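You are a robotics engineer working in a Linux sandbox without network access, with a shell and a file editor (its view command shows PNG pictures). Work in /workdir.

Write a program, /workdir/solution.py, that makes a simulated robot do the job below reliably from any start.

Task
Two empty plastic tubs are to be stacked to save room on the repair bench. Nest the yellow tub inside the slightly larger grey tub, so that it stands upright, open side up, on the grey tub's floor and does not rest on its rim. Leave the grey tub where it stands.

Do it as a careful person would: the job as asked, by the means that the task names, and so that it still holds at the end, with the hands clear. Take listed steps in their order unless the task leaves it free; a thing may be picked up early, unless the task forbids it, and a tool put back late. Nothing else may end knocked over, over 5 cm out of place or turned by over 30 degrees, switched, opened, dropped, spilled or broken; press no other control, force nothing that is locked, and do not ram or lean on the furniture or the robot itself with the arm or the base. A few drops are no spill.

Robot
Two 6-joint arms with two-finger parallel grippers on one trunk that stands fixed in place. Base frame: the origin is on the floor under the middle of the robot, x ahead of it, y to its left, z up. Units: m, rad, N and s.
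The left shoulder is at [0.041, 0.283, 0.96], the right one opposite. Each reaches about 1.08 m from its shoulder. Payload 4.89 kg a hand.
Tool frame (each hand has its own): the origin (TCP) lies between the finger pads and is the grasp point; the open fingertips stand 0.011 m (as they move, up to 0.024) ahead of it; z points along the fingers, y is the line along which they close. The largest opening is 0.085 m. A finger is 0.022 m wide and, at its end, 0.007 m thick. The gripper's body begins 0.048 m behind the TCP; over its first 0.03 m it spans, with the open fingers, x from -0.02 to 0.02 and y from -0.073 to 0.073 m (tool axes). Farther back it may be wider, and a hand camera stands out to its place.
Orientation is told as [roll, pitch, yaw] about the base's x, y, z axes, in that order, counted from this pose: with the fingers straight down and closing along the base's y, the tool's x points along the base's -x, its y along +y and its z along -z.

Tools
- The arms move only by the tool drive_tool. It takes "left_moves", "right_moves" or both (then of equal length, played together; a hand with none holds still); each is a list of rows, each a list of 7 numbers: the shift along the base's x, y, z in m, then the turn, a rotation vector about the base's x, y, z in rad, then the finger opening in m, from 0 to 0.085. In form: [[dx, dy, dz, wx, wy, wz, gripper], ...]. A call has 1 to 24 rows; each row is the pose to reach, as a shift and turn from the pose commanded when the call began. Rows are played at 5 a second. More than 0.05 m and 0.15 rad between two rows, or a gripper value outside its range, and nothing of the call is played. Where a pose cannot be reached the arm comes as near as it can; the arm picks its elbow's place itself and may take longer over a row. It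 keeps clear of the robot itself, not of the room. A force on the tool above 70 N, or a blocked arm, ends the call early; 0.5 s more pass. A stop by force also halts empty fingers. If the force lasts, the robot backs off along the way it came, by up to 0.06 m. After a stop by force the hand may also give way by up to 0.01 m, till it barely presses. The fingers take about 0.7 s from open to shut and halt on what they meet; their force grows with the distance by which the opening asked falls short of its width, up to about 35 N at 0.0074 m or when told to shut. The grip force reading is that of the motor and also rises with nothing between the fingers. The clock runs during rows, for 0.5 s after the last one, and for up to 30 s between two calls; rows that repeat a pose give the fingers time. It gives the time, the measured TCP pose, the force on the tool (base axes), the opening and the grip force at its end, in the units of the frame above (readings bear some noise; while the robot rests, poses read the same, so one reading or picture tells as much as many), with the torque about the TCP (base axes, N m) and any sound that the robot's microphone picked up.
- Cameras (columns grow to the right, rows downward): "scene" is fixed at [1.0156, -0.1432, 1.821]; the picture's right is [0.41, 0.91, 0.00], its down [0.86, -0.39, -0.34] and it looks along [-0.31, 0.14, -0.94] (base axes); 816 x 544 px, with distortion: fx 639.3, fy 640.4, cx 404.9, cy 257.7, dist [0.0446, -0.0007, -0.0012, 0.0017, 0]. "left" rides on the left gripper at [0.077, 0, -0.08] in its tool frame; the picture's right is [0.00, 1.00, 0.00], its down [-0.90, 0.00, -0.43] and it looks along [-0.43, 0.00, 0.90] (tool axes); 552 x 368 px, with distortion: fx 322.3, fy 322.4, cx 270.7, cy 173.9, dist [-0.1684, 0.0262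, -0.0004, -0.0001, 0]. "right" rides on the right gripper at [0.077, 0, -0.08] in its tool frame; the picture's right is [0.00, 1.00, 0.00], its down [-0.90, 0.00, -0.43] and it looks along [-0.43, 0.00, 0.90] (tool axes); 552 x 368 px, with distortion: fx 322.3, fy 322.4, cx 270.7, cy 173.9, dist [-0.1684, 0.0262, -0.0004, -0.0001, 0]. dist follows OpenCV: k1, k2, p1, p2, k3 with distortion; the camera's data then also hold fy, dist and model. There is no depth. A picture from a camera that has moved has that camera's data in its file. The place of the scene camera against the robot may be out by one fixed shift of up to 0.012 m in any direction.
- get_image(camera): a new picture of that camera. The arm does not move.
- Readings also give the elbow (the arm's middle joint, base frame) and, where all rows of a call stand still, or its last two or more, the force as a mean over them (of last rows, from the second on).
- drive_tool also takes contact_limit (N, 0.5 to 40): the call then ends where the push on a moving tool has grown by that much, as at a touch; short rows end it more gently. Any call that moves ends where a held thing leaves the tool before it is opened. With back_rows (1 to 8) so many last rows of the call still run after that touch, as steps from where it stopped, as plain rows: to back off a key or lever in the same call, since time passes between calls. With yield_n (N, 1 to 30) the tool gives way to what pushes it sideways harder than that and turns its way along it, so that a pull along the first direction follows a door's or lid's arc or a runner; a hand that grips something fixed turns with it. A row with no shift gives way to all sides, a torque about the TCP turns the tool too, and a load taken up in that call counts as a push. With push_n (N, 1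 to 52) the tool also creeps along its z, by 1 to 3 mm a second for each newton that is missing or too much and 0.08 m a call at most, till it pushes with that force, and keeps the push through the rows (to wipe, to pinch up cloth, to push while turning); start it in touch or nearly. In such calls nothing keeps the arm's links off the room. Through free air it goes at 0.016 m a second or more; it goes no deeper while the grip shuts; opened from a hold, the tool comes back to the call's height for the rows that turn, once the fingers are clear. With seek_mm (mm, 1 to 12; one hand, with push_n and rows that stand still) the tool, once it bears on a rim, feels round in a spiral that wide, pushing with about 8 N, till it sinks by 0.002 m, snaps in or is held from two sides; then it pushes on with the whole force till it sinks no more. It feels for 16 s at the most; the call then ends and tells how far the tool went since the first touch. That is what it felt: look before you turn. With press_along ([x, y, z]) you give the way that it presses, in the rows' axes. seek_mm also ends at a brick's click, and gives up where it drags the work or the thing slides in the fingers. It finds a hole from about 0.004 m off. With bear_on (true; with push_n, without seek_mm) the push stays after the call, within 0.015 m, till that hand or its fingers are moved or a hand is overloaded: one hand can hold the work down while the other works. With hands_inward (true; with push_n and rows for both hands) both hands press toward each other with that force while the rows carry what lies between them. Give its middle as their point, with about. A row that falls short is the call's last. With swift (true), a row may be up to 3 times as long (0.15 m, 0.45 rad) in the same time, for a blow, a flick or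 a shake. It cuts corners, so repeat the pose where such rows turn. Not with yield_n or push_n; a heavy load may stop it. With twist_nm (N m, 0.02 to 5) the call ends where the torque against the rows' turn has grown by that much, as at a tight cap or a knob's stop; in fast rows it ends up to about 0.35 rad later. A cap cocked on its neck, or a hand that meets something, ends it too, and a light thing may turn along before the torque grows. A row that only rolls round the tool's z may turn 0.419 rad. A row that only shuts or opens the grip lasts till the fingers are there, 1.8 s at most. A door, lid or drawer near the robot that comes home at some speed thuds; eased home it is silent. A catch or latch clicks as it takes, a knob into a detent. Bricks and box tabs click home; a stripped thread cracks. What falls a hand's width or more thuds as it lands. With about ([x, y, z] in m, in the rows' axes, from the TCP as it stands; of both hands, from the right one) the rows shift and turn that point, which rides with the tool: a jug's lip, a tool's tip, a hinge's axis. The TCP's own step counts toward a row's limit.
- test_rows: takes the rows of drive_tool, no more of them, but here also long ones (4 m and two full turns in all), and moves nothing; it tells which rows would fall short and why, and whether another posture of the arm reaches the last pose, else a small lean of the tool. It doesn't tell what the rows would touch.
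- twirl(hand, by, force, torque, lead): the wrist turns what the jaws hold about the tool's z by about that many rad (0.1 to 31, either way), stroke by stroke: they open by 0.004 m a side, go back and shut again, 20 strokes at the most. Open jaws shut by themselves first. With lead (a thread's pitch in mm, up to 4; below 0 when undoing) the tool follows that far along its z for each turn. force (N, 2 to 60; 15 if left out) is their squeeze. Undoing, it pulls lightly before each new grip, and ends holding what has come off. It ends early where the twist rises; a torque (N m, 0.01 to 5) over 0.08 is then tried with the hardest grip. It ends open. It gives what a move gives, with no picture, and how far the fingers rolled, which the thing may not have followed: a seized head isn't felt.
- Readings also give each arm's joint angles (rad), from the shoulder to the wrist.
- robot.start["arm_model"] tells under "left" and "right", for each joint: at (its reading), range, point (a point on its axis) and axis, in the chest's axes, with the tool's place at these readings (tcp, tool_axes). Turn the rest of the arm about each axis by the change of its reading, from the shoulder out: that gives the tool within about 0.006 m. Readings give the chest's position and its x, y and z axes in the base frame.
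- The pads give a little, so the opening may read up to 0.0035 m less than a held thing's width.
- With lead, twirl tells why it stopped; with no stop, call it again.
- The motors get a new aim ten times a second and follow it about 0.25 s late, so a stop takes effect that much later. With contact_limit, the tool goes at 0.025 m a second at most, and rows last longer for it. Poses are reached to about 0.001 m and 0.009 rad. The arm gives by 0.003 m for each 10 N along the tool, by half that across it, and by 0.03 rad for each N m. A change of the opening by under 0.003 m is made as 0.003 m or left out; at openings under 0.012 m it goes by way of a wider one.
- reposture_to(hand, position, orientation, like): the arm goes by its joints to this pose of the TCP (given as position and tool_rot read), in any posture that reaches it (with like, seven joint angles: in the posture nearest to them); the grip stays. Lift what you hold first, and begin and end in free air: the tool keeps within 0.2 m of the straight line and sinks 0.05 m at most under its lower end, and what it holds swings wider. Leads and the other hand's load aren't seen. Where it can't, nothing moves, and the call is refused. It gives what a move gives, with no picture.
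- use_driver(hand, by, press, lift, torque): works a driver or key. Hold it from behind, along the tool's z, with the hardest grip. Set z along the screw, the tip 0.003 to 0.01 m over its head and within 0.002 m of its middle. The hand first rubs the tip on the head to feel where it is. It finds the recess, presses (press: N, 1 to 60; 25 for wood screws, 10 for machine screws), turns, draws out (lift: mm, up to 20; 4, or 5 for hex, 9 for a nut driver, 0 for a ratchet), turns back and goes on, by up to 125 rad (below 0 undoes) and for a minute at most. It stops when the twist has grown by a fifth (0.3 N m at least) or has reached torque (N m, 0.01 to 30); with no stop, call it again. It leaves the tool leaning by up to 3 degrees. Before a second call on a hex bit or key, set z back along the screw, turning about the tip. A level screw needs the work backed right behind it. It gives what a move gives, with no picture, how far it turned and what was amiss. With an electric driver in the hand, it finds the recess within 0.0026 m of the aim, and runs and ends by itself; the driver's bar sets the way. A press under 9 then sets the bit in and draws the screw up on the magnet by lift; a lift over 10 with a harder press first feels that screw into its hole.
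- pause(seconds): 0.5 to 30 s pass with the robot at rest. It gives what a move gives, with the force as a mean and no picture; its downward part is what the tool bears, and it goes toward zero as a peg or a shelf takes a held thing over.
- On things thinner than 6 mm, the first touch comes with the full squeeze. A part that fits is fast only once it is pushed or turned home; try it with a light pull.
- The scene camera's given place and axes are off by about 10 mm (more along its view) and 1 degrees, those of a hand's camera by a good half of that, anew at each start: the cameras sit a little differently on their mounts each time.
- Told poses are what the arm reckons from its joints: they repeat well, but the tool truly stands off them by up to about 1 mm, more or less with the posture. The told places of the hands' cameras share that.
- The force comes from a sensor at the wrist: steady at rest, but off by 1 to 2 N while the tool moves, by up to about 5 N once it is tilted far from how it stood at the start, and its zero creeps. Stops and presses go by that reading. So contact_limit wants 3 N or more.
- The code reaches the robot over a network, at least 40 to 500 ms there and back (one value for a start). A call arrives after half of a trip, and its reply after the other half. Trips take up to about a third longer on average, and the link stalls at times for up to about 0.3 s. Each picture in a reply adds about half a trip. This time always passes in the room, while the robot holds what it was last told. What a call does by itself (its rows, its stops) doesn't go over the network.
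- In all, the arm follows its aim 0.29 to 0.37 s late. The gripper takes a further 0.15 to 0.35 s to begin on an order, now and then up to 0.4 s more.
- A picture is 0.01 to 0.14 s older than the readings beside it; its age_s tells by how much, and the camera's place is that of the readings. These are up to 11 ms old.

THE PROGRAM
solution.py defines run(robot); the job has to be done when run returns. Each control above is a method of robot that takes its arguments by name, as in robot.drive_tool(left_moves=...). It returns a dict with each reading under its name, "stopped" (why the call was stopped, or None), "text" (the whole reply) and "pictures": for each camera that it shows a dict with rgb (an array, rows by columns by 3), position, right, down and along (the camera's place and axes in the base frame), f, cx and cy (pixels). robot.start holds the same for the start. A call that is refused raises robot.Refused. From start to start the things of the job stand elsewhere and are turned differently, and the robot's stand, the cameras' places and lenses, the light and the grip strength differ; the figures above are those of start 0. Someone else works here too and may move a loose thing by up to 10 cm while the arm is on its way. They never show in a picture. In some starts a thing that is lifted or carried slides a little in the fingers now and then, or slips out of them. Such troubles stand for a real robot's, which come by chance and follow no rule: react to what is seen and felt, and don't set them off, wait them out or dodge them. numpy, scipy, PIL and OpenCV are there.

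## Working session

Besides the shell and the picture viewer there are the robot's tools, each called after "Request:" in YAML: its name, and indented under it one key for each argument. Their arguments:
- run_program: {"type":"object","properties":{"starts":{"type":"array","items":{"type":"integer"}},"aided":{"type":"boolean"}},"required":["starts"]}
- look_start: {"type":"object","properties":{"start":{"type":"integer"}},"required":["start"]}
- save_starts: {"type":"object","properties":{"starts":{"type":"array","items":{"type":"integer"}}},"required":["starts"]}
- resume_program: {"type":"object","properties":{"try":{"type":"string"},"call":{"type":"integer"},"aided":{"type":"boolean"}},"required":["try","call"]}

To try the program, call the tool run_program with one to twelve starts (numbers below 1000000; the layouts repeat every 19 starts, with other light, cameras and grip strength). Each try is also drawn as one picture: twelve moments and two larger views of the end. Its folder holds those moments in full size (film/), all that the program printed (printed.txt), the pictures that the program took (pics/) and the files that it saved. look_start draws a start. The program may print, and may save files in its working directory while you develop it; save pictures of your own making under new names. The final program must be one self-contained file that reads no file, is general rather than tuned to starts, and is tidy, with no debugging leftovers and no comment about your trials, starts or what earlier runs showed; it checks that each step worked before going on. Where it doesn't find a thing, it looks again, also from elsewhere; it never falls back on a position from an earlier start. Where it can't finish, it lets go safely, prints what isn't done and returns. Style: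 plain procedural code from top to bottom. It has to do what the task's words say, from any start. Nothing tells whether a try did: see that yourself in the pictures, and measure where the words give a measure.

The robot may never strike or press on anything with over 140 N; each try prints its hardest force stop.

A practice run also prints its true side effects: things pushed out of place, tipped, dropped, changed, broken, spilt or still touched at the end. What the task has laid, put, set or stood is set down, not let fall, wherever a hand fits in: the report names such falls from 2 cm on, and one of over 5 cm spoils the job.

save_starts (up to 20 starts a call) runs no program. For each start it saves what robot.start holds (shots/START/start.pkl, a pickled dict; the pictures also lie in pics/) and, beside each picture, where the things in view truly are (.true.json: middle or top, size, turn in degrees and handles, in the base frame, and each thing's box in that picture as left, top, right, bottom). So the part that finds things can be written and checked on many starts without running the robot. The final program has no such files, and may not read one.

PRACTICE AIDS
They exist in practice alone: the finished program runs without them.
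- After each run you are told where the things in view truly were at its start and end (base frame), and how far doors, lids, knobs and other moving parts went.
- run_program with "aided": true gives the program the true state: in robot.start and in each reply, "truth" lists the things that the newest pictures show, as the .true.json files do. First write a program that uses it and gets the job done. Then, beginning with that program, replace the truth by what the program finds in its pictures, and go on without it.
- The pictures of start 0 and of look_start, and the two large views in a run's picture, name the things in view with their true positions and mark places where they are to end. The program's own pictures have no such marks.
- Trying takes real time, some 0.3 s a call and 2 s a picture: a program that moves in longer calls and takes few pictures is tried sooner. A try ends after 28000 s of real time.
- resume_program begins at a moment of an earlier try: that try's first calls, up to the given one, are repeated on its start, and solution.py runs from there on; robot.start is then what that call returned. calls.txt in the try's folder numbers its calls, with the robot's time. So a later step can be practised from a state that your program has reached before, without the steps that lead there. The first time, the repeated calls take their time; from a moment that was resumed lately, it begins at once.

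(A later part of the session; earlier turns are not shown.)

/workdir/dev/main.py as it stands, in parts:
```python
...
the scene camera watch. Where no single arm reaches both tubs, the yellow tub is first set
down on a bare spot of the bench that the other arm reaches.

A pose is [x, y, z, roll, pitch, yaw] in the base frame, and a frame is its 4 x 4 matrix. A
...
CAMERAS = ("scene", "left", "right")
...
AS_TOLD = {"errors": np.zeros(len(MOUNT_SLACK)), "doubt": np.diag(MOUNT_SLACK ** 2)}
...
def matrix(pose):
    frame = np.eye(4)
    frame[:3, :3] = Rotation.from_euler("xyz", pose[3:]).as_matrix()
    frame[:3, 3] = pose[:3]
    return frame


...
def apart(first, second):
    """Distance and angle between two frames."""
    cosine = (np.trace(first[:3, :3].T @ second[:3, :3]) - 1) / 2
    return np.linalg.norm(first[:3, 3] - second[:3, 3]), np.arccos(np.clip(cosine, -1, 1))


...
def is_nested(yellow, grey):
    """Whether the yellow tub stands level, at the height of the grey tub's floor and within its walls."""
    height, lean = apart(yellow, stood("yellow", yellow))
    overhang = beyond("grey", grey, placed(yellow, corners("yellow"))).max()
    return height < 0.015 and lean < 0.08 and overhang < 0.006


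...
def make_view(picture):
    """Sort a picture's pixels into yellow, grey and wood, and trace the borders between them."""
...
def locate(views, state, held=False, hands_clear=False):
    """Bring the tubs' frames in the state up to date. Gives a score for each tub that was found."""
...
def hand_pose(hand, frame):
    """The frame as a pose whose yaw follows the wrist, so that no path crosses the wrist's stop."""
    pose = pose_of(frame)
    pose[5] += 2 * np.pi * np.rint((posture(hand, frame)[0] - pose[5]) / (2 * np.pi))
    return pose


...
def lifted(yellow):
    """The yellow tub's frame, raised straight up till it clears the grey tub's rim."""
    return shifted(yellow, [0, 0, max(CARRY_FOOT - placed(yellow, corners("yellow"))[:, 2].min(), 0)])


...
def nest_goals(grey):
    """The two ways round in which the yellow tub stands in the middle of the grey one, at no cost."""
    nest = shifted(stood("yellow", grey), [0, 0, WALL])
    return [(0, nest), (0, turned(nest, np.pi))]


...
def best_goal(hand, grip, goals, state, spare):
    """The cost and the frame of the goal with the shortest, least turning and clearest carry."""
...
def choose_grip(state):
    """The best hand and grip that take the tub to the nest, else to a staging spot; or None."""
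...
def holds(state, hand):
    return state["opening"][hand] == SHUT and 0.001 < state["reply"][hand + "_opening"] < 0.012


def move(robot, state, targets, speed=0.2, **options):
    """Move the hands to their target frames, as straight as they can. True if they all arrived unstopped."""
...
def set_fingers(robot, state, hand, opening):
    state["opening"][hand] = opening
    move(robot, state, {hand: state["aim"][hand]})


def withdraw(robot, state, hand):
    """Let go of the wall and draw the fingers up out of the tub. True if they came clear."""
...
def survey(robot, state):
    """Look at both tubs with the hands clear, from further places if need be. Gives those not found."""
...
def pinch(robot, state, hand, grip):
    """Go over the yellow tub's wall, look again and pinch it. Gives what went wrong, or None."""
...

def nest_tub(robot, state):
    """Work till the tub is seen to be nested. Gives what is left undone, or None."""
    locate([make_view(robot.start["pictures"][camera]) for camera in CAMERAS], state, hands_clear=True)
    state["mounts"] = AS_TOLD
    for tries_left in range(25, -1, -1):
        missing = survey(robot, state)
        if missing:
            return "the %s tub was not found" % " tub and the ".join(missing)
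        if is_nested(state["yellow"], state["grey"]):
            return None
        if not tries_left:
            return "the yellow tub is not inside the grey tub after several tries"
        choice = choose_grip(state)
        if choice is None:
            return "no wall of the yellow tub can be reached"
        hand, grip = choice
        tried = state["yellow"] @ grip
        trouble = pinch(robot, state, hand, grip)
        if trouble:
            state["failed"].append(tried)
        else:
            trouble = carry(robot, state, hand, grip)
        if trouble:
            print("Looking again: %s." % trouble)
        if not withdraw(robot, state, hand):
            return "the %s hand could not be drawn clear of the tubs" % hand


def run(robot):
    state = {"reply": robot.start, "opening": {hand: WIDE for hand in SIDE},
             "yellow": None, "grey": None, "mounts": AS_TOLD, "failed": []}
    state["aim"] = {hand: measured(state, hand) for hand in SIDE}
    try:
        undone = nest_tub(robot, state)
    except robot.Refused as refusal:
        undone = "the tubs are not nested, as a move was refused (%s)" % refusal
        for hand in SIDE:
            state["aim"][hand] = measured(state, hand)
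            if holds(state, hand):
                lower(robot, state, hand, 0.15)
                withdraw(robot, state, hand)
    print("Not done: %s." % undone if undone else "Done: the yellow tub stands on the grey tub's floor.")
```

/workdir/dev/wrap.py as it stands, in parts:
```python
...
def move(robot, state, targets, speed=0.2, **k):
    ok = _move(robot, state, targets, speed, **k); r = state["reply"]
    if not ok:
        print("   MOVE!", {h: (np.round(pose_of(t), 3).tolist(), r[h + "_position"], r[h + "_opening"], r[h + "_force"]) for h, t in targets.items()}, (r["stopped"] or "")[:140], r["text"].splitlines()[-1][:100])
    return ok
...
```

```bash
cd /workdir/dev && grep -E "PLAN|held|MOVE|Look" ../runs/006_start8/printed.txt | cut -c1-220; python - <<'E'
s=open('main.py').read()
def rep(a,b):
    global s
    assert s.count(a)==1,a
    s=s.replace(a,b)
old=s[s.index('def nest_tub'):s.index('def run(robot)')]
new='''def nest_tub(robot, state):
    """Work till the tub has been set down and is seen to be nested. Gives what is left undone, or None."""
    locate([make_view(robot.start["pictures"][camera]) for camera in CAMERAS], state, hands_clear=True)
    state["mounts"] = AS_TOLD
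    fell = False
    for tries_left in range(25, -1, -1):
        missing = survey(robot, state)
        if missing:
            return "the %s tub was not found" % " tub and the ".join(missing)
        nested = is_nested(state["yellow"], state["grey"])
        if nested and not fell:
            return None
        choice = choose_grip(state) if tries_left else None
        if choice is None:
            undone = "fell into the grey tub and was not set down" if nested else "is not inside the grey tub"
            reason = "none of its walls can be reached" if tries_left else "all tries are used up"
            return "the yellow tub %s; %s" % (undone, reason)
        hand, grip = choice
        tried = state["yellow"] @ grip
        trouble = pinch(robot, state, hand, grip)
        if trouble:
            state["failed"].append(tried)
        else:
            trouble = carry(robot, state, hand, grip)
            fell = not holds(state, hand)
            if trouble and not fell:
                state["failed"].append(tried)
        if trouble:
            print("Looking again: %s." % trouble)
        if not withdraw(robot, state, hand):
            return "the %s hand could not be drawn clear of the tubs" % hand


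'''
s=s.replace(old,new)
open('main.py','w').write(s)
E
cat > drop2.py <<'E'

# ======== practice: the tub falls into the grey tub ========
_carry = carry
_D = {"done": False}
_TAB = {(0.78,0.25):0.0,(0.88,0.08):0.02,(0.75,0.2):0.025,(0.78,0.1):0.01,(0.82,-0.01):0.03,(0.71,0.08):0.015,(0.86,0.07):0.03,(0.79,0.07):0.0,(0.89,-0.02):0.02,(0.75,0.15):0.01,(0.72,0.08):0.02,(0.8,0.36):0.03}
def carry(robot, state, hand, grip):
    goal = best_goal(hand, grip, nest_goals(state["grey"]), state, 0.005)[1]
    if _D["done"] or goal is None:
        return _carry(robot, state, hand, grip)
    _D["done"] = True
    o = state["yellow"]; d = _TAB[min(_TAB, key=lambda k: np.hypot(*(o[:2, 3] - k)))]
    move(robot, state, {hand: lifted(o) @ grip}, speed=0.1)
    a, b = hand_pose(hand, lifted(o) @ grip), hand_pose(hand, lifted(goal) @ grip)
    f = 1 - d / apart(o, goal)[0]
    move(robot, state, {hand: matrix(a + f * (b - a))}, speed=0.12)
    set_fingers(robot, state, hand, 0.012)
    return "test drop %.3f" % d
E
cat main.py wrap.py drop2.py > ../solution.py; sed -i 's/, (r\["stopped"\] or "")\[:140\], r\["text"\].splitlines()\[-1\]\[:100\])/, (r["stopped"] or "")[:70])/' wrap.py;  cat main.py wrap.py drop2.py > ../solution.py
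```

```text
   PLAN ('right', array([-0.108,  0.   ,  0.032,  0.   ,  0.   , -1.571])) 0.0s
Looking again: test drop 0.20.
   PLAN ('left', array([0.   , 0.088, 0.032, 0.   , 0.   , 0.   ])) 0.3s
[51] LOC5 held y40/g32 Y [ 0.809 -0.017  1.072] t21.3 y21.2 ERR [2 2 2] 0.2 tt21 | G [ 0.872 -0.225  0.92 ] t0.0 y0.2 ERR [2 2 0] -0.8 tt0 | 1.0s
[55] LOC6 held y39/g28 Y [0.779 0.032 1.029] t1.1 y0.5 ERR [1 2 0] 0.5 tt0 | G [ 0.872 -0.226  0.92 ] t0.0 y0.6 ERR [2 1 0] -0.4 tt0 | 1.0s
   MOVE! {'left': ([0.783, 0.117, 0.937, -0.025, -0.011, -0.006], [0.7826, 0.1176, 0.9583], 0.0027, [-0.6, -0.3, -1.2])} stopped in row 12 (left hand): the force on the tool changed by as muc
   PLAN ('right', array([-0.108,  0.   ,  0.032,  0.   ,  0.   ,  1.571])) 0.0s
[83] LOC9 held y33/g26 Y [0.779 0.029 1.029] t0.9 y-0.7 ERR [0 1 0] -0.7 tt1 | G [ 0.871 -0.225  0.92 ] t0.0 y0.6 ERR [1 2 0] -0.4 tt0 | 0.9s
[88] LOC10 held y26/g32 Y [ 0.871 -0.241  0.978] t38.5 y1.2 ERR [1 3 1] 0.2 tt38 | G [ 0.871 -0.234  0.92 ] t0.0 y1.3 ERR [0 2 0] 0.3 tt0 | 4.5s
[95] LOC11 held y32/g27 Y [ 0.869 -0.233  1.032] t1.9 y0.7 ERR [-1  3  0] 0.7 tt1 | G [ 0.871 -0.233  0.92 ] t0.0 y1.2 ERR [0 3 0] 0.2 tt0 | 1.0s
   MOVE! {'right': ([0.76, -0.17, 0.959, -0.037, 0.658, 1.576], [0.7601, -0.17, 0.982], 0.0033, [-3.2, 2.9, -0.7])} stopped in row 12 (right hand): the force on the tool changed by as mu
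```

Request:
run_program:
  starts: [20,25,27,24,32,37]
  aided: true

```text
start 20: the program ran to its end; ended at 97 s after 46 calls; force stops 0; side effects: none; picture: runs/014_start20/film.png
truly, at the start (base frame, m): frets tub middle [0.781, 0.252, 0.925], turned 150.0 degrees; scrap tape tub top [0.82, -0.096, 0.883], turned -180.0 degrees; valve tester power switch middle [0.814, 0.545, 0.965], turned to -7.0 degrees (shut -7.0, open 7.0); scrap tape tub middle [0.82, -0.096, 0.92], turned -180.0 degrees; amplifier valve middle [0.692, 0.596, 0.895], turned -88.0 degrees; valve tester test key middle [0.81, 0.62, 0.963], slid to -0.0 (shut 0.0, open 0.003)
truly, at the end (base frame, m): frets tub middle [0.819, -0.094, 0.929], turned 180.0 degrees; scrap tape tub top [0.82, -0.096, 0.883], turned -180.0 degrees
truly, parts that move: valve tester power switch turns from -7 (shut) to 7 (open) degrees: -7 at the start, -7 to -7 on the way, -7 at the end; valve tester test key slides from 0 (shut) to 3 (open) mm: -0 at the start, -0 to -0 on the way, -0 at the end; valve tester heater v selector turns from 0 (shut) to 150 (open) degrees: 0 at the start, 0 to 0 on the way, 0 at the end
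[0] LOC0 y35/g23 Y [0.783 0.252 0.924] t0.0 y149.8 ERR [ 2  0 -1] -0.2 tt0 | G [ 0.825 -0.097  0.92 ] t0.0 y0.1 ERR [ 5 -1  0] 0.1 tt0 | 2.0s
[5] LOC1 y53/g47 Y [0.785 0.255 0.925] t0.0 y149.9 ERR [4 3 0] -0.1 tt0 | G [ 0.824 -0.096  0.919] t0.0 y0.2 ERR [ 4  0 -1] 0.2 ttNone | 1.5s
   PLAN ('left', array([ 0.108,  0.   ,  0.023,  0.   ,  0.25 , -1.571])) 0.0s
[14] LOC2 y48/g20 Y [0.784 0.255 0.925] t0.0 y149.9 ERR [3 3 0] -0.1 tt0 | G [ 0.824 -0.095  0.92 ] t0.0 y-0.0 ERR [4 1 0] -0.0 tt0 | 1.3s
   MOVE! {'left': ([0.715, -0.095, 1.064, 0.0, 0.25, 1.57], [0.7116, -0.0376, 1.0632], 0.0028, [-1.2, -0.8, -4.3])} 
Looking again: test drop 0.000.
   MOVE! {'left': ([0.712, -0.038, 1.133, -0.002, 0.255, 1.494], [0.7113, -0.0386, 1.0833], 0.028, [-1.2, -0.7, -2.1])} 
[40] LOC3 y52/g32 Y [ 0.825 -0.084  0.964] t26.6 y-179.0 ERR [3 1 0] 1.0 tt26 | G [ 0.823 -0.093  0.92 ] t0.0 y0.6 ERR [3 3 0] 0.6 ttNone | 4.0s
   PLAN ('right', array([0.108, 0.   , 0.02 , 0.   , 0.   , 1.571])) 0.0s
[54] LOC4 y39/g28 Y [ 0.824 -0.083  0.964] t26.1 y-179.2 ERR [2 2 0] 0.8 tt26 | G [ 0.823 -0.092  0.92 ] t0.0 y0.7 ERR [3 4 0] 0.7 tt0 | 4.3s
[68] LOC5 held y30/g21 Y [ 0.829 -0.084  1.073] t26.0 y-178.2 ERR [ 5 -1 -1] 0.8 tt26 | G [ 0.823 -0.095  0.92 ] t0.0 y0.4 ERR [3 1 0] 0.4 tt0 | 1.0s
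[72] LOC6 held y27/g20 Y [ 0.822 -0.094  1.038] t0.4 y-179.9 ERR [ 4 -1 -2] 1.1 tt1 | G [ 0.823 -0.095  0.92 ] t0.0 y0.5 ERR [3 1 0] 0.5 tt0 | 4.7s
   MOVE! {'right': ([0.711, -0.093, 0.932, -0.006, 0.002, -1.579], [0.7105, -0.0931, 0.9492], 0.0028, [0.6, -0.2, -1.7])} stopped in row 14 (right hand): the force on the tool changed by as mu
[96] LOC7 y54/g49 Y [ 0.821 -0.094  0.928] t0.0 y179.7 ERR [ 2  0 -1] -0.3 tt0 | G [ 0.822 -0.095  0.92 ] t0.0 y0.1 ERR [2 1 0] 0.1 ttNone | 1.1s
Done: the yellow tub stands on the grey tub's floor.

start 25: the program ran to its end; ended at 81 s after 43 calls; force stops 0; side effects: none; picture: runs/014_start25/film.png
truly, at the start (base frame, m): frets tub middle [0.748, 0.201, 0.925], turned -86.0 degrees; scrap tape tub top [0.687, -0.12, 0.883], turned 180.0 degrees; scrap tape tub middle [0.687, -0.12, 0.92], turned 180.0 degrees; valve tester power switch middle [0.814, 0.595, 0.965], turned to -7.0 degrees (shut -7.0, open 7.0); amplifier valve middle [0.692, 0.646, 0.895], turned -88.0 degrees
truly, at the end (base frame, m): frets tub middle [0.686, -0.121, 0.929], turned 0.0 degrees; scrap tape tub top [0.687, -0.12, 0.883], turned 180.0 degrees
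truly, parts that move: valve tester power switch turns from -7 (shut) to 7 (open) degrees: -7 at the start, -7 to -7 on the way, -7 at the end; valve tester test key slides from 0 (shut) to 3 (open) mm: -0 at the start, -0 to -0 on the way, -0 at the end; polish spray trigger turns from 0 (shut) to 20 (open) degrees: -0 at the start, -0 to -0 on the way, -0 at the end
[0] LOC0 y32/g35 Y [0.745 0.197 0.925] t0.0 y94.2 ERR [-3 -4  0] 0.2 tt0 | G [ 0.685 -0.122  0.92 ] t0.0 y0.2 ERR [-2 -2  0] 0.2 tt0 | 5.2s
[9] LOC1 y60/g54 Y [0.745 0.194 0.924] t0.0 y93.9 ERR [-3 -7 -1] -0.1 tt0 | G [ 0.685 -0.127  0.921] t0.0 y0.1 ERR [-2 -7  1] 0.1 ttNone | 1.5s
   PLAN ('left', array([ 0.108,  0.   ,  0.02 ,  0.   ,  0.   , -1.571])) 0.0s
[15] LOC2 y46/g27 Y [0.747 0.195 0.923] t0.0 y93.9 ERR [-1 -6 -2] -0.1 tt0 | G [ 0.688 -0.127  0.92 ] t0.0 y0.4 ERR [ 1 -7  0] 0.4 tt0 | 1.5s
   MOVE! {'left': ([0.591, -0.095, 1.06, 0.0, 0.0, 1.462], [0.6326, 0.0182, 1.0596], 0.0029, [-0.4, 0.2, -2.4])} 
Looking again: test drop 0.025.
[39] LOC3 y59/g29 Y [ 0.728 -0.034  1.005] t0.5 y150.8 ERR [ 0 -4  0] 0.8 tt0 | G [ 0.686 -0.126  0.92 ] t0.0 y0.3 ERR [-1 -6  0] 0.3 ttNone | 3.9s
   PLAN ('left', array([0.108, 0.   , 0.02 , 0.   , 0.   , 1.571])) 0.0s
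[48] LOC4 y44/g30 Y [ 0.726 -0.032  1.004] t0.2 y150.4 ERR [-2 -2 -1] 0.4 tt0 | G [ 0.684 -0.124  0.92 ] t0.0 y0.1 ERR [-3 -4  0] 0.1 tt0 | 4.7s
[60] LOC5 held y36/g27 Y [ 0.726 -0.031  1.039] t1.1 y151.0 ERR [-2 -2 -1] 1.0 tt1 | G [ 0.685 -0.123  0.92 ] t0.0 y-0.2 ERR [-2 -3  0] -0.2 tt0 | 0.9s
[65] LOC6 held y37/g24 Y [ 0.684 -0.126  1.039] t1.0 y179.7 ERR [-2 -3  0] 0.7 tt0 | G [ 0.685 -0.124  0.92 ] t0.0 y0.2 ERR [-2 -4  0] 0.2 tt0 | 1.0s
   MOVE! {'left': ([0.576, -0.123, 0.928, 0.01, 0.003, -1.579], [0.5759, -0.1235, 0.9489], 0.0029, [-0.7, 0.6, -1.5])} stopped in row 13 (left hand): the force on the tool changed by as muc
[80] LOC7 y60/g55 Y [ 0.685 -0.124  0.928] t0.0 y-179.9 ERR [-1 -3 -1] 0.1 tt0 | G [ 0.686 -0.122  0.92 ] t0.0 y0.3 ERR [-1 -2  0] 0.3 ttNone | 1.2s
Done: the yellow tub stands on the grey tub's floor.

start 27: the program ran to its end; ended at 85 s after 47 calls; force stops 0; side effects: none; picture: runs/014_start27/film.png
truly, at the start (base frame, m): frets tub middle [0.784, 0.101, 0.925], turned 39.0 degrees; scrap tape tub top [0.87, -0.225, 0.883], turned 180.0 degrees; scrap tape tub middle [0.87, -0.225, 0.92], turned 180.0 degrees
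truly, at the end (base frame, m): frets tub middle [0.87, -0.226, 0.929], turned 0.0 degrees; scrap tape tub top [0.87, -0.225, 0.883], turned 180.0 degrees
[0] LOC0 y27/g26 Y [0.787 0.105 0.923] t0.0 y39.1 ERR [ 3  4 -2] 0.1 tt0 | G [ 0.874 -0.221  0.919] t0.0 y0.3 ERR [ 4  4 -1] 0.3 tt0 | 2.0s
[5] LOC1 y54/g54 Y [0.786 0.102 0.924] t0.0 y39.2 ERR [ 2  1 -1] 0.2 tt0 | G [ 0.873 -0.225  0.919] t0.0 y0.1 ERR [ 3  0 -1] 0.1 ttNone | 1.6s
   PLAN ('right', array([-0.108,  0.   ,  0.02 ,  0.   ,  0.   , -1.571])) 0.0s
[13] LOC2 y45/g31 Y [0.784 0.101 0.923] t0.0 y39.0 ERR [ 0  0 -2] 0.0 tt0 | G [ 0.871 -0.225  0.92 ] t0.0 y0.5 ERR [1 0 0] 0.5 tt0 | 1.5s
   MOVE! {'right': ([0.7, 0.033, 1.06, -0.0, 0.0, -0.889], [0.6994, 0.0336, 1.0363], 0.0, [-0.9, 0.4, -0.6])} stopped in row 5 (right hand): the held thing left the tool; the comma
Looking again: test drop 0.010.
[36] LOC3 y55/g54 Y [0.784 0.103 0.924] t0.0 y40.1 ERR [ 1  2 -1] 1.1 tt0 | G [ 0.872 -0.225  0.919] t0.0 y0.1 ERR [ 2  0 -1] 0.1 ttNone | 1.4s
   PLAN ('right', array([-0.108,  0.   ,  0.02 ,  0.   ,  0.   , -1.571])) 0.0s
[44] LOC4 y44/g32 Y [0.783 0.102 0.923] t0.0 y39.5 ERR [ 0  1 -2] 0.5 tt0 | G [ 0.871 -0.225  0.919] t0.0 y-0.1 ERR [ 1  0 -1] -0.1 tt0 | 1.4s
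[54] LOC5 held y35/g31 Y [0.783 0.102 1.034] t0.6 y39.5 ERR [0 0 0] -0.5 tt1 | G [ 0.871 -0.225  0.92 ] t0.0 y-0.0 ERR [1 0 0] -0.0 tt0 | 1.2s
[61] LOC6 held y33/g26 Y [ 0.872 -0.224  1.031] t0.4 y0.1 ERR [2 0 1] 0.1 tt1 | G [ 0.872 -0.226  0.92 ] t0.0 y-0.4 ERR [ 2 -1  0] -0.4 tt0 | 0.9s
[65] LOC7 held y33/g23 Y [ 0.871 -0.228  1.04 ] t0.3 y-0.1 ERR [ 1 -1  0] -0.1 tt1 | G [ 0.872 -0.227  0.92 ] t0.0 y-0.2 ERR [ 2 -2  0] -0.2 tt0 | 0.9s
   MOVE! {'right': ([0.762, -0.225, 0.942, 0.003, -0.002, -1.579], [0.7616, -0.2246, 0.9627], 0.0029, [-1.0, -0.4, -2.4])} stopped in row 13 (right hand): the force on the tool changed by as mu
[84] LOC8 y60/g51 Y [ 0.872 -0.226  0.928] t0.0 y-0.3 ERR [ 2  0 -1] -0.3 tt0 | G [ 0.871 -0.226  0.92 ] t0.0 y-0.1 ERR [ 1 -1  0] -0.1 ttNone | 1.1s
Done: the yellow tub stands on the grey tub's floor.

start 24: the program ran to its end; ended at 89 s after 47 calls; force stops 0; side effects: none; picture: runs/014_start24/film.png
truly, at the start (base frame, m): frets tub middle [0.879, 0.081, 0.925], turned 137.0 degrees; scrap tape tub top [0.82, -0.247, 0.883], turned 180.0 degrees; scrap tape tub middle [0.82, -0.247, 0.92], turned 180.0 degrees
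truly, at the end (base frame, m): frets tub middle [0.819, -0.244, 0.929], turned 0.0 degrees; scrap tape tub top [0.819, -0.242, 0.883], turned 179.0 degrees
truly, parts that move: valve tester power switch turns from -7 (shut) to 7 (open) degrees: -7 at the start, -7 to -7 on the way, -7 at the end; polish spray trigger turns from 0 (shut) to 20 (open) degrees: -0 at the start, -0 to -0 on the way, -0 at the end
[0] LOC0 y26/g34 Y [0.875 0.079 0.924] t0.0 y137.1 ERR [-4 -2 -1] 0.1 tt0 | G [ 0.82  -0.251  0.92 ] t0.0 y0.3 ERR [ 0 -4  0] 0.3 tt0 | 1.8s
[5] LOC1 y56/g58 Y [0.883 0.074 0.923] t0.0 y136.7 ERR [ 4 -7 -2] -0.3 tt0 | G [ 0.823 -0.256  0.919] t0.0 y-0.1 ERR [ 3 -9 -1] -0.1 ttNone | 1.4s
   PLAN ('right', array([ 0.108,  0.   ,  0.026, -0.   ,  0.44 ,  1.571])) 0.0s
[16] LOC2 y42/g34 Y [0.881 0.079 0.925] t0.0 y135.5 ERR [ 2 -2  0] -1.5 tt0 | G [ 0.822 -0.252  0.92 ] t0.0 y-0.8 ERR [ 2 -5  0] -0.8 tt0 | 1.5s
Looking again: test drop 0.020.
[44] LOC3 y55/g56 Y [ 0.791 -0.247  0.928] t0.0 y179.1 ERR [ 2 -3 -1] 0.1 tt0 | G [ 0.82  -0.246  0.918] t0.0 y-1.0 ERR [ 1 -4 -2] -0.0 ttNone | 1.1s
   PLAN ('right', array([-0.108,  0.   ,  0.026,  0.   ,  0.44 ,  1.571])) 0.3s
[54] LOC4 y45/g40 Y [ 0.79  -0.244  0.927] t0.0 y179.0 ERR [ 1  0 -2] 0.0 tt0 | G [ 0.82  -0.243  0.919] t0.0 y-0.8 ERR [ 1 -1 -1] 0.2 tt0 | 1.1s
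[64] LOC5 held y38/g29 Y [ 0.791 -0.245  1.04 ] t1.0 y179.2 ERR [ 0 -1 -1] 0.2 tt1 | G [ 0.82  -0.244  0.92 ] t0.0 y-0.8 ERR [ 1 -2  0] 0.2 tt0 | 0.9s
[73] LOC6 held y34/g24 Y [ 0.818 -0.246  1.039] t1.1 y-1.2 ERR [-1 -1  0] -0.2 tt0 | G [ 0.819 -0.245  0.92 ] t0.0 y-0.4 ERR [ 0 -3  0] 0.6 tt0 | 1.0s
   MOVE! {'right': ([0.711, -0.245, 0.931, -0.035, 0.445, 1.556], [0.7105, -0.244, 0.9531], 0.0032, [2.3, 1.3, -1.9])} stopped in row 13 (right hand): the force on the tool changed by as mu
[88] LOC7 y60/g55 Y [ 0.822 -0.245  0.928] t0.0 y0.0 ERR [ 3 -1 -1] 0.0 tt0 | G [ 0.821 -0.243  0.92 ] t0.0 y-1.0 ERR [ 2 -1  0] -0.0 ttNone | 1.1s
Done: the yellow tub stands on the grey tub's floor.

start 32: the program ran to its end; ended at 140 s after 68 calls; force stops 0; side effects: none; picture: runs/014_start32/film.png
truly, at the start (base frame, m): frets tub middle [0.947, 0.139, 0.925], turned -85.0 degrees; scrap tape tub top [0.82, -0.283, 0.883], turned 180.0 degrees; scrap tape tub middle [0.82, -0.283, 0.92], turned 180.0 degrees; amplifier valve middle [0.691, 0.641, 0.895], turned 83.0 degrees; amplifier valve middle [0.692, 0.546, 0.895], turned -88.0 degrees
truly, at the end (base frame, m): frets tub middle [0.82, -0.28, 0.929], turned 180.0 degrees; scrap tape tub top [0.82, -0.28, 0.883], turned -180.0 degrees
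truly, parts that move: valve tester power switch turns from -7 (shut) to 7 (open) degrees: -7 at the start, -7 to -7 on the way, -7 at the end; valve tester test key slides from 0 (shut) to 3 (open) mm: -0 at the start, -0 to -0 on the way, -0 at the end; valve tester heater v selector turns from 0 (shut) to 150 (open) degrees: 0 at the start, 0 to 0 on the way, 0 at the end; polish spray trigger turns from 0 (shut) to 20 (open) degrees: -0 at the start, -0 to -0 on the way, -0 at the end
[0] LOC0 y19/g29 Y [0.942 0.138 0.924] t0.0 y94.6 ERR [-5 -1 -1] -0.4 tt0 | G [ 0.815 -0.283  0.921] t0.0 y-0.0 ERR [-5  0  1] -0.0 tt0 | 1.7s
[5] LOC1 y56/g57 Y [0.949 0.136 0.925] t0.0 y94.4 ERR [ 2 -3  0] -0.6 tt0 | G [ 0.82  -0.289  0.92 ] t0.0 y-0.1 ERR [ 0 -6  0] -0.1 ttNone | 1.3s
   PLAN ('left', array([ 0.   ,  0.088,  0.023, -0.   ,  0.25 , -0.   ])) 0.2s
[17] LOC2 y38/g22 Y [0.949 0.136 0.924] t0.0 y94.8 ERR [ 2 -3 -1] -0.2 tt0 | G [ 0.822 -0.287  0.92 ] t0.0 y-0.2 ERR [ 2 -4  0] -0.2 tt0 | 1.5s
[29] LOC3 held y31/g22 Y [0.949 0.137 1.038] t0.5 y94.7 ERR [ 2 -2 -1] -0.3 tt1 | G [ 0.822 -0.288  0.92 ] t0.0 y-0.1 ERR [ 2 -5  0] -0.1 tt0 | 1.1s
[35] LOC4 held y32/g31 Y [8.400e-01 1.000e-03 1.036e+00] t0.5 y90.5 ERR [ 2 -2 -1] 0.5 tt1 | G [ 0.823 -0.287  0.92 ] t0.0 y0.3 ERR [ 3 -4  0] 0.3 tt0 | 1.1s
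   MOVE! {'left': ([0.75, 0.0, 0.931, -0.008, 0.245, 1.567], [0.7501, 0.0007, 0.9507], 0.0027, [0.3, 0.5, -1.6])} stopped in row 13 (left hand): the force on the tool changed by as muc
[58] LOC5 y60/g55 Y [0.84  0.    0.924] t0.0 y89.8 ERR [ 2 -2 -1] -0.2 tt0 | G [ 0.822 -0.287  0.92 ] t0.0 y0.0 ERR [ 2 -4  0] 0.0 ttNone | 1.4s
   PLAN ('right', array([-0.108,  0.   ,  0.023,  0.   , -0.25 , -1.571])) 0.0s
[65] LOC6 y46/g34 Y [0.84  0.001 0.923] t0.0 y89.8 ERR [ 2 -1 -2] -0.2 tt0 | G [ 0.822 -0.285  0.92 ] t0.0 y-0.0 ERR [ 2 -2  0] -0.0 tt0 | 1.4s
Looking again: test drop 0.030.
[92] LOC7 y60/g51 Y [ 0.837 -0.293  0.929] t0.0 y1.0 ERR [ 2 -2  0] 0.0 tt0 | G [ 0.821 -0.283  0.921] t0.0 y0.4 ERR [ 1 -3  1] 0.4 ttNone | 1.2s
   PLAN ('right', array([-0.108,  0.   ,  0.02 ,  0.   ,  0.   , -1.571])) 0.0s
[101] LOC8 y39/g40 Y [ 0.838 -0.297  0.924] t0.0 y1.3 ERR [ 3 -6 -5] 0.3 tt0 | G [ 0.821 -0.284  0.919] t0.0 y0.4 ERR [ 1 -4 -1] 0.4 tt0 | 1.3s
[113] LOC9 held y33/g29 Y [ 0.838 -0.293  1.037] t1.2 y1.1 ERR [ 1 -2  0] 0.1 tt1 | G [ 0.821 -0.282  0.92 ] t0.0 y0.4 ERR [ 1 -2  0] 0.4 tt0 | 1.0s
[118] LOC10 held y33/g27 Y [ 0.821 -0.281  1.041] t0.3 y0.8 ERR [ 1 -1  1] 0.8 tt0 | G [ 0.821 -0.283  0.92 ] t0.0 y0.4 ERR [ 1 -3  0] 0.4 tt0 | 1.0s
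   MOVE! {'right': ([0.712, -0.287, 0.928, -0.007, 0.012, -1.572], [0.7119, -0.2859, 0.9501], 0.0027, [-0.4, 0.1, 0.0])} stopped in row 13 (right hand): the force on the tool changed by as mu
[137] LOC11 y60/g55 Y [ 0.821 -0.283  0.928] t0.0 y0.0 ERR [ 1 -3 -1] 0.0 tt0 | G [ 0.821 -0.282  0.92 ] t0.0 y0.4 ERR [ 1 -2  0] 0.4 ttNone | 1.1s
Done: the yellow tub stands on the grey tub's floor.

start 37: the program ran to its end; ended at 84 s after 44 calls; force stops 0; side effects: none; picture: runs/014_start37/film.png
truly, at the start (base frame, m): frets tub middle [0.802, 0.356, 0.925], turned -154.0 degrees; scrap tape tub top [0.706, -0.12, 0.883], turned -180.0 degrees; scrap tape tub middle [0.706, -0.12, 0.92], turned -180.0 degrees; valve tester power switch middle [0.814, 0.595, 0.965], turned to -7.0 degrees (shut -7.0, open 7.0); amplifier valve middle [0.692, 0.646, 0.895], turned -88.0 degrees; valve tester test key middle [0.81, 0.67, 0.963], slid to -0.0 (shut 0.0, open 0.003)
truly, at the end (base frame, m): frets tub middle [0.705, -0.124, 0.929], turned -179.0 degrees; scrap tape tub top [0.706, -0.123, 0.883], turned -180.0 degrees
truly, parts that move: valve tester power switch turns from -7 (shut) to 7 (open) degrees: -7 at the start, -7 to -7 on the way, -7 at the end; valve tester test key slides from 0 (shut) to 3 (open) mm: -0 at the start, -0 to -0 on the way, -0 at the end; valve tester heater v selector turns from 0 (shut) to 150 (open) degrees: 0 at the start, 0 to 0 on the way, 0 at the end; polish spray trigger turns from 0 (shut) to 20 (open) degrees: -0 at the start, -0 to -0 on the way, -0 at the end
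[0] LOC0 y30/g34 Y [0.8   0.352 0.926] t0.0 y25.9 ERR [-2 -4  1] -0.1 tt0 | G [ 0.706 -0.124  0.922] t0.0 y-0.1 ERR [ 0 -4  2] -0.1 tt0 | 1.9s
[6] LOC1 y57/g58 Y [0.801 0.354 0.926] t0.0 y26.3 ERR [-1 -2  1] 0.3 tt0 | G [ 0.703 -0.123  0.92 ] t0.0 y-0.1 ERR [-3 -3  0] -0.1 ttNone | 1.4s
   PLAN ('left', array([-0.108,  0.   ,  0.02 ,  0.   ,  0.   , -1.571])) 0.0s
[12] LOC2 y43/g20 Y [0.802 0.351 0.927] t0.0 y26.1 ERR [ 0 -5  2] 0.1 tt0 | G [ 0.705 -0.126  0.92 ] t0.0 y-0.0 ERR [-1 -6  0] -0.0 tt0 | 1.4s
   MOVE! {'left': ([0.603, -0.099, 1.06, -0.0, -0.0, -1.543], [0.6435, 0.0616, 1.0591], 0.0028, [-0.1, 0.6, -2.9])} 
Looking again: test drop 0.030.
[35] LOC3 y59/g56 Y [0.705 0.108 0.925] t0.0 y5.4 ERR [-2 -4  0] 0.4 tt0 | G [ 0.704 -0.128  0.921] t0.0 y0.1 ERR [-2 -5  1] 0.1 ttNone | 1.4s
   PLAN ('left', array([-0.108,  0.   ,  0.02 ,  0.   ,  0.   ,  1.571])) 0.0s
[44] LOC4 y48/g32 Y [0.708 0.111 0.926] t0.0 y5.4 ERR [ 1 -1  1] 0.4 tt0 | G [ 0.707 -0.124  0.921] t0.0 y0.2 ERR [ 1 -1  1] 0.2 tt0 | 1.1s
[56] LOC5 held y36/g30 Y [0.708 0.113 1.032] t0.8 y5.3 ERR [1 0 1] -0.7 tt1 | G [ 0.707 -0.125  0.92 ] t0.0 y0.3 ERR [ 1 -2  0] 0.3 tt0 | 1.2s
[61] LOC6 held y35/g28 Y [ 0.707 -0.123  1.038] t0.6 y-0.5 ERR [ 2  1 -1] -1.5 tt0 | G [ 0.706 -0.123  0.92 ] t0.0 y-0.1 ERR [0 0 0] -0.1 tt0 | 1.0s
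   MOVE! {'left': ([0.597, -0.128, 0.938, 0.003, -0.005, 1.59], [0.5964, -0.1279, 0.9572], 0.0028, [0.3, 1.2, -1.8])} stopped in row 13 (left hand): the force on the tool changed by as muc
[82] LOC7 y57/g53 Y [ 0.706 -0.125  0.929] t0.0 y1.4 ERR [ 1 -1  0] 0.4 tt0 | G [ 0.706 -0.123  0.921] t0.0 y0.5 ERR [0 0 1] 0.5 ttNone | 1.2s
Done: the yellow tub stands on the grey tub's floor.
```

```bash
cd /workdir && cp dev/main_011.py solution.py; for s in 20 25 27 24 32 37; do echo == $s; grep -E "PLAN|Looking|LOC|one:" runs/014_start$s/printed.txt | tail -n +4 | cut -c1-140; done
```

```text
== 20
[14] LOC2 y48/g20 Y [0.784 0.255 0.925] t0.0 y149.9 ERR [3 3 0] -0.1 tt0 | G [ 0.824 -0.095  0.92 ] t0.0 y-0.0 ERR [4 1 0] -0.0 tt0 | 1.3s
Looking again: test drop 0.000.
[40] LOC3 y52/g32 Y [ 0.825 -0.084  0.964] t26.6 y-179.0 ERR [3 1 0] 1.0 tt26 | G [ 0.823 -0.093  0.92 ] t0.0 y0.6 ERR [3 3 0] 0.6 ttNone | 
   PLAN ('right', array([0.108, 0.   , 0.02 , 0.   , 0.   , 1.571])) 0.0s
[54] LOC4 y39/g28 Y [ 0.824 -0.083  0.964] t26.1 y-179.2 ERR [2 2 0] 0.8 tt26 | G [ 0.823 -0.092  0.92 ] t0.0 y0.7 ERR [3 4 0] 0.7 tt0 | 4.3
[68] LOC5 held y30/g21 Y [ 0.829 -0.084  1.073] t26.0 y-178.2 ERR [ 5 -1 -1] 0.8 tt26 | G [ 0.823 -0.095  0.92 ] t0.0 y0.4 ERR [3 1 0] 0.4 t
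[72] LOC6 held y27/g20 Y [ 0.822 -0.094  1.038] t0.4 y-179.9 ERR [ 4 -1 -2] 1.1 tt1 | G [ 0.823 -0.095  0.92 ] t0.0 y0.5 ERR [3 1 0] 0.5 tt0
[96] LOC7 y54/g49 Y [ 0.821 -0.094  0.928] t0.0 y179.7 ERR [ 2  0 -1] -0.3 tt0 | G [ 0.822 -0.095  0.92 ] t0.0 y0.1 ERR [2 1 0] 0.1 ttNone |
Done: the yellow tub stands on the grey tub's floor.
== 25
[15] LOC2 y46/g27 Y [0.747 0.195 0.923] t0.0 y93.9 ERR [-1 -6 -2] -0.1 tt0 | G [ 0.688 -0.127  0.92 ] t0.0 y0.4 ERR [ 1 -7  0] 0.4 tt0 | 1.5
Looking again: test drop 0.025.
[39] LOC3 y59/g29 Y [ 0.728 -0.034  1.005] t0.5 y150.8 ERR [ 0 -4  0] 0.8 tt0 | G [ 0.686 -0.126  0.92 ] t0.0 y0.3 ERR [-1 -6  0] 0.3 ttNone
   PLAN ('left', array([0.108, 0.   , 0.02 , 0.   , 0.   , 1.571])) 0.0s
[48] LOC4 y44/g30 Y [ 0.726 -0.032  1.004] t0.2 y150.4 ERR [-2 -2 -1] 0.4 tt0 | G [ 0.684 -0.124  0.92 ] t0.0 y0.1 ERR [-3 -4  0] 0.1 tt0 | 
[60] LOC5 held y36/g27 Y [ 0.726 -0.031  1.039] t1.1 y151.0 ERR [-2 -2 -1] 1.0 tt1 | G [ 0.685 -0.123  0.92 ] t0.0 y-0.2 ERR [-2 -3  0] -0.2
[65] LOC6 held y37/g24 Y [ 0.684 -0.126  1.039] t1.0 y179.7 ERR [-2 -3  0] 0.7 tt0 | G [ 0.685 -0.124  0.92 ] t0.0 y0.2 ERR [-2 -4  0] 0.2 t
[80] LOC7 y60/g55 Y [ 0.685 -0.124  0.928] t0.0 y-179.9 ERR [-1 -3 -1] 0.1 tt0 | G [ 0.686 -0.122  0.92 ] t0.0 y0.3 ERR [-1 -2  0] 0.3 ttNon
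Done: the yellow tub stands on the grey tub's floor.
== 27
[13] LOC2 y45/g31 Y [0.784 0.101 0.923] t0.0 y39.0 ERR [ 0  0 -2] 0.0 tt0 | G [ 0.871 -0.225  0.92 ] t0.0 y0.5 ERR [1 0 0] 0.5 tt0 | 1.5s
Looking again: test drop 0.010.
[36] LOC3 y55/g54 Y [0.784 0.103 0.924] t0.0 y40.1 ERR [ 1  2 -1] 1.1 tt0 | G [ 0.872 -0.225  0.919] t0.0 y0.1 ERR [ 2  0 -1] 0.1 ttNone | 1
   PLAN ('right', array([-0.108,  0.   ,  0.02 ,  0.   ,  0.   , -1.571])) 0.0s
[44] LOC4 y44/g32 Y [0.783 0.102 0.923] t0.0 y39.5 ERR [ 0  1 -2] 0.5 tt0 | G [ 0.871 -0.225  0.919] t0.0 y-0.1 ERR [ 1  0 -1] -0.1 tt0 | 1.
[54] LOC5 held y35/g31 Y [0.783 0.102 1.034] t0.6 y39.5 ERR [0 0 0] -0.5 tt1 | G [ 0.871 -0.225  0.92 ] t0.0 y-0.0 ERR [1 0 0] -0.0 tt0 | 1.
[61] LOC6 held y33/g26 Y [ 0.872 -0.224  1.031] t0.4 y0.1 ERR [2 0 1] 0.1 tt1 | G [ 0.872 -0.226  0.92 ] t0.0 y-0.4 ERR [ 2 -1  0] -0.4 tt0 
[65] LOC7 held y33/g23 Y [ 0.871 -0.228  1.04 ] t0.3 y-0.1 ERR [ 1 -1  0] -0.1 tt1 | G [ 0.872 -0.227  0.92 ] t0.0 y-0.2 ERR [ 2 -2  0] -0.2
[84] LOC8 y60/g51 Y [ 0.872 -0.226  0.928] t0.0 y-0.3 ERR [ 2  0 -1] -0.3 tt0 | G [ 0.871 -0.226  0.92 ] t0.0 y-0.1 ERR [ 1 -1  0] -0.1 ttNo
Done: the yellow tub stands on the grey tub's floor.
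== 24
[16] LOC2 y42/g34 Y [0.881 0.079 0.925] t0.0 y135.5 ERR [ 2 -2  0] -1.5 tt0 | G [ 0.822 -0.252  0.92 ] t0.0 y-0.8 ERR [ 2 -5  0] -0.8 tt0 | 
Looking again: test drop 0.020.
[44] LOC3 y55/g56 Y [ 0.791 -0.247  0.928] t0.0 y179.1 ERR [ 2 -3 -1] 0.1 tt0 | G [ 0.82  -0.246  0.918] t0.0 y-1.0 ERR [ 1 -4 -2] -0.0 ttNo
   PLAN ('right', array([-0.108,  0.   ,  0.026,  0.   ,  0.44 ,  1.571])) 0.3s
[54] LOC4 y45/g40 Y [ 0.79  -0.244  0.927] t0.0 y179.0 ERR [ 1  0 -2] 0.0 tt0 | G [ 0.82  -0.243  0.919] t0.0 y-0.8 ERR [ 1 -1 -1] 0.2 tt0 |
[64] LOC5 held y38/g29 Y [ 0.791 -0.245  1.04 ] t1.0 y179.2 ERR [ 0 -1 -1] 0.2 tt1 | G [ 0.82  -0.244  0.92 ] t0.0 y-0.8 ERR [ 1 -2  0] 0.2 
[73] LOC6 held y34/g24 Y [ 0.818 -0.246  1.039] t1.1 y-1.2 ERR [-1 -1  0] -0.2 tt0 | G [ 0.819 -0.245  0.92 ] t0.0 y-0.4 ERR [ 0 -3  0] 0.6 
[88] LOC7 y60/g55 Y [ 0.822 -0.245  0.928] t0.0 y0.0 ERR [ 3 -1 -1] 0.0 tt0 | G [ 0.821 -0.243  0.92 ] t0.0 y-1.0 ERR [ 2 -1  0] -0.0 ttNone
Done: the yellow tub stands on the grey tub's floor.
== 32
[17] LOC2 y38/g22 Y [0.949 0.136 0.924] t0.0 y94.8 ERR [ 2 -3 -1] -0.2 tt0 | G [ 0.822 -0.287  0.92 ] t0.0 y-0.2 ERR [ 2 -4  0] -0.2 tt0 | 1
[29] LOC3 held y31/g22 Y [0.949 0.137 1.038] t0.5 y94.7 ERR [ 2 -2 -1] -0.3 tt1 | G [ 0.822 -0.288  0.92 ] t0.0 y-0.1 ERR [ 2 -5  0] -0.1 tt
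[35] LOC4 held y32/g31 Y [8.400e-01 1.000e-03 1.036e+00] t0.5 y90.5 ERR [ 2 -2 -1] 0.5 tt1 | G [ 0.823 -0.287  0.92 ] t0.0 y0.3 ERR [ 3 -4  
[58] LOC5 y60/g55 Y [0.84  0.    0.924] t0.0 y89.8 ERR [ 2 -2 -1] -0.2 tt0 | G [ 0.822 -0.287  0.92 ] t0.0 y0.0 ERR [ 2 -4  0] 0.0 ttNone | 
   PLAN ('right', array([-0.108,  0.   ,  0.023,  0.   , -0.25 , -1.571])) 0.0s
[65] LOC6 y46/g34 Y [0.84  0.001 0.923] t0.0 y89.8 ERR [ 2 -1 -2] -0.2 tt0 | G [ 0.822 -0.285  0.92 ] t0.0 y-0.0 ERR [ 2 -2  0] -0.0 tt0 | 1
Looking again: test drop 0.030.
[92] LOC7 y60/g51 Y [ 0.837 -0.293  0.929] t0.0 y1.0 ERR [ 2 -2  0] 0.0 tt0 | G [ 0.821 -0.283  0.921] t0.0 y0.4 ERR [ 1 -3  1] 0.4 ttNone |
   PLAN ('right', array([-0.108,  0.   ,  0.02 ,  0.   ,  0.   , -1.571])) 0.0s
[101] LOC8 y39/g40 Y [ 0.838 -0.297  0.924] t0.0 y1.3 ERR [ 3 -6 -5] 0.3 tt0 | G [ 0.821 -0.284  0.919] t0.0 y0.4 ERR [ 1 -4 -1] 0.4 tt0 | 1
[113] LOC9 held y33/g29 Y [ 0.838 -0.293  1.037] t1.2 y1.1 ERR [ 1 -2  0] 0.1 tt1 | G [ 0.821 -0.282  0.92 ] t0.0 y0.4 ERR [ 1 -2  0] 0.4 tt
[118] LOC10 held y33/g27 Y [ 0.821 -0.281  1.041] t0.3 y0.8 ERR [ 1 -1  1] 0.8 tt0 | G [ 0.821 -0.283  0.92 ] t0.0 y0.4 ERR [ 1 -3  0] 0.4 t
[137] LOC11 y60/g55 Y [ 0.821 -0.283  0.928] t0.0 y0.0 ERR [ 1 -3 -1] 0.0 tt0 | G [ 0.821 -0.282  0.92 ] t0.0 y0.4 ERR [ 1 -2  0] 0.4 ttNone
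Done: the yellow tub stands on the grey tub's floor.
== 37
[12] LOC2 y43/g20 Y [0.802 0.351 0.927] t0.0 y26.1 ERR [ 0 -5  2] 0.1 tt0 | G [ 0.705 -0.126  0.92 ] t0.0 y-0.0 ERR [-1 -6  0] -0.0 tt0 | 1.
Looking again: test drop 0.030.
[35] LOC3 y59/g56 Y [0.705 0.108 0.925] t0.0 y5.4 ERR [-2 -4  0] 0.4 tt0 | G [ 0.704 -0.128  0.921] t0.0 y0.1 ERR [-2 -5  1] 0.1 ttNone | 1.
   PLAN ('left', array([-0.108,  0.   ,  0.02 ,  0.   ,  0.   ,  1.571])) 0.0s
[44] LOC4 y48/g32 Y [0.708 0.111 0.926] t0.0 y5.4 ERR [ 1 -1  1] 0.4 tt0 | G [ 0.707 -0.124  0.921] t0.0 y0.2 ERR [ 1 -1  1] 0.2 tt0 | 1.1s
[56] LOC5 held y36/g30 Y [0.708 0.113 1.032] t0.8 y5.3 ERR [1 0 1] -0.7 tt1 | G [ 0.707 -0.125  0.92 ] t0.0 y0.3 ERR [ 1 -2  0] 0.3 tt0 | 1.
[61] LOC6 held y35/g28 Y [ 0.707 -0.123  1.038] t0.6 y-0.5 ERR [ 2  1 -1] -1.5 tt0 | G [ 0.706 -0.123  0.92 ] t0.0 y-0.1 ERR [0 0 0] -0.1 tt
[82] LOC7 y57/g53 Y [ 0.706 -0.125  0.929] t0.0 y1.4 ERR [ 1 -1  0] 0.4 tt0 | G [ 0.706 -0.123  0.921] t0.0 y0.5 ERR [0 0 1] 0.5 ttNone | 1.
Done: the yellow tub stands on the grey tub's floor.
```

```bash
cd /workdir/dev && python - <<'E'
s=open('main.py').read()
a='''down on a bare spot of the bench that the other arm reaches.
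'''
assert s.count(a)==1
s=s.replace(a,'''down on a bare spot of the bench that the other arm reaches. A tub that slides far in the
fingers is lowered and gripped anew; one that slips out is found and picked up again.
''')
open('main.py','w').write(s)
E
awk 'length>118{print FILENAME": "FNR": "length}' main.py; cp main.py ../solution.py; diff main_011.py ../solution.py
```

```text
5c5,6
< down on a bare spot of the bench that the other arm reaches.
---
> down on a bare spot of the bench that the other arm reaches. A tub that slides far in the
> fingers is lowered and gripped anew; one that slips out is found and picked up again.
38c39
< GRIP_DEPTH = 0.013
---
> GRIP_DEPTH = 0.025
40c41
< HOVER = 0.06
---
> HOVER = 0.07
496c497,498
<         place = [(SIZE["yellow"][wall % 2] - WALL) / 2, along, SIZE["yellow"][2] / 2 - GRIP_DEPTH]
---
>         depth = GRIP_DEPTH - 0.014 * abs(lean)
>         place = [(SIZE["yellow"][wall % 2] - WALL) / 2, along, SIZE["yellow"][2] / 2 - depth]
502c504,506
< FINGERS = lattice([-0.012, 0, 0.012], [-0.024, -0.019, -0.014, 0.014, 0.019, 0.024], np.linspace(-0.026, 0.04, 7))
---
> FINGER = np.vstack([lattice([-0.012, 0, 0.012], [0.014, 0.019, 0.024], np.linspace(-0.026, 0.04, 7)),
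>                     lattice([-0.012, 0.012], [0.033, 0.042], [0.023, 0.04])])
> FINGERS = np.vstack([FINGER, FINGER * [1, -1, 1]])
623c627
<         move(robot, state, {hand: shifted(frame, [0, 0, max(ABOVE_RIMS - frame[2, 3], 0.05)])}, speed=0.1)
---
>         move(robot, state, {hand: shifted(frame, [0, 0, max(ABOVE_RIMS - frame[2, 3], HOVER)])}, speed=0.1)
669c673
<     if not (move(robot, state, {hand: yellow @ shifted(grip, [0, 0, 0.05])})
---
>     if not (move(robot, state, {hand: yellow @ shifted(grip, [0, 0, HOVER - 0.01])})
680c684
<     origin = state["yellow"]
---
>     origin, first_grip = state["yellow"], grip
687a692,695
>         slide, pivot = apart(grip, first_grip)
>         if slide > 0.025 or pivot > 0.2:
>             lower(robot, state, hand, 0.15)
>             return "the tub slid in the fingers and was lowered"
713c721
<     """Work till the tub is seen to be nested. Gives what is left undone, or None."""
---
>     """Work till the tub has been set down and is seen to be nested. Gives what is left undone, or None."""
715a724
>     fell = False
720c729,730
<         if is_nested(state["yellow"], state["grey"]):
---
>         nested = is_nested(state["yellow"], state["grey"])
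>         if nested and not fell:
722,724c732
<         if not tries_left:
<             return "the yellow tub is not inside the grey tub after several tries"
<         choice = choose_grip(state)
---
>         choice = choose_grip(state) if tries_left else None
726c734,736
<             return "no wall of the yellow tub can be reached"
---
>             undone = "fell into the grey tub and was not set down" if nested else "is not inside the grey tub"
>             reason = "none of its walls can be reached" if tries_left else "all tries are used up"
>             return "the yellow tub %s; %s" % (undone, reason)
733a744,746
>             fell = not holds(state, hand)
>             if trouble and not fell:
>                 state["failed"].append(tried)
```

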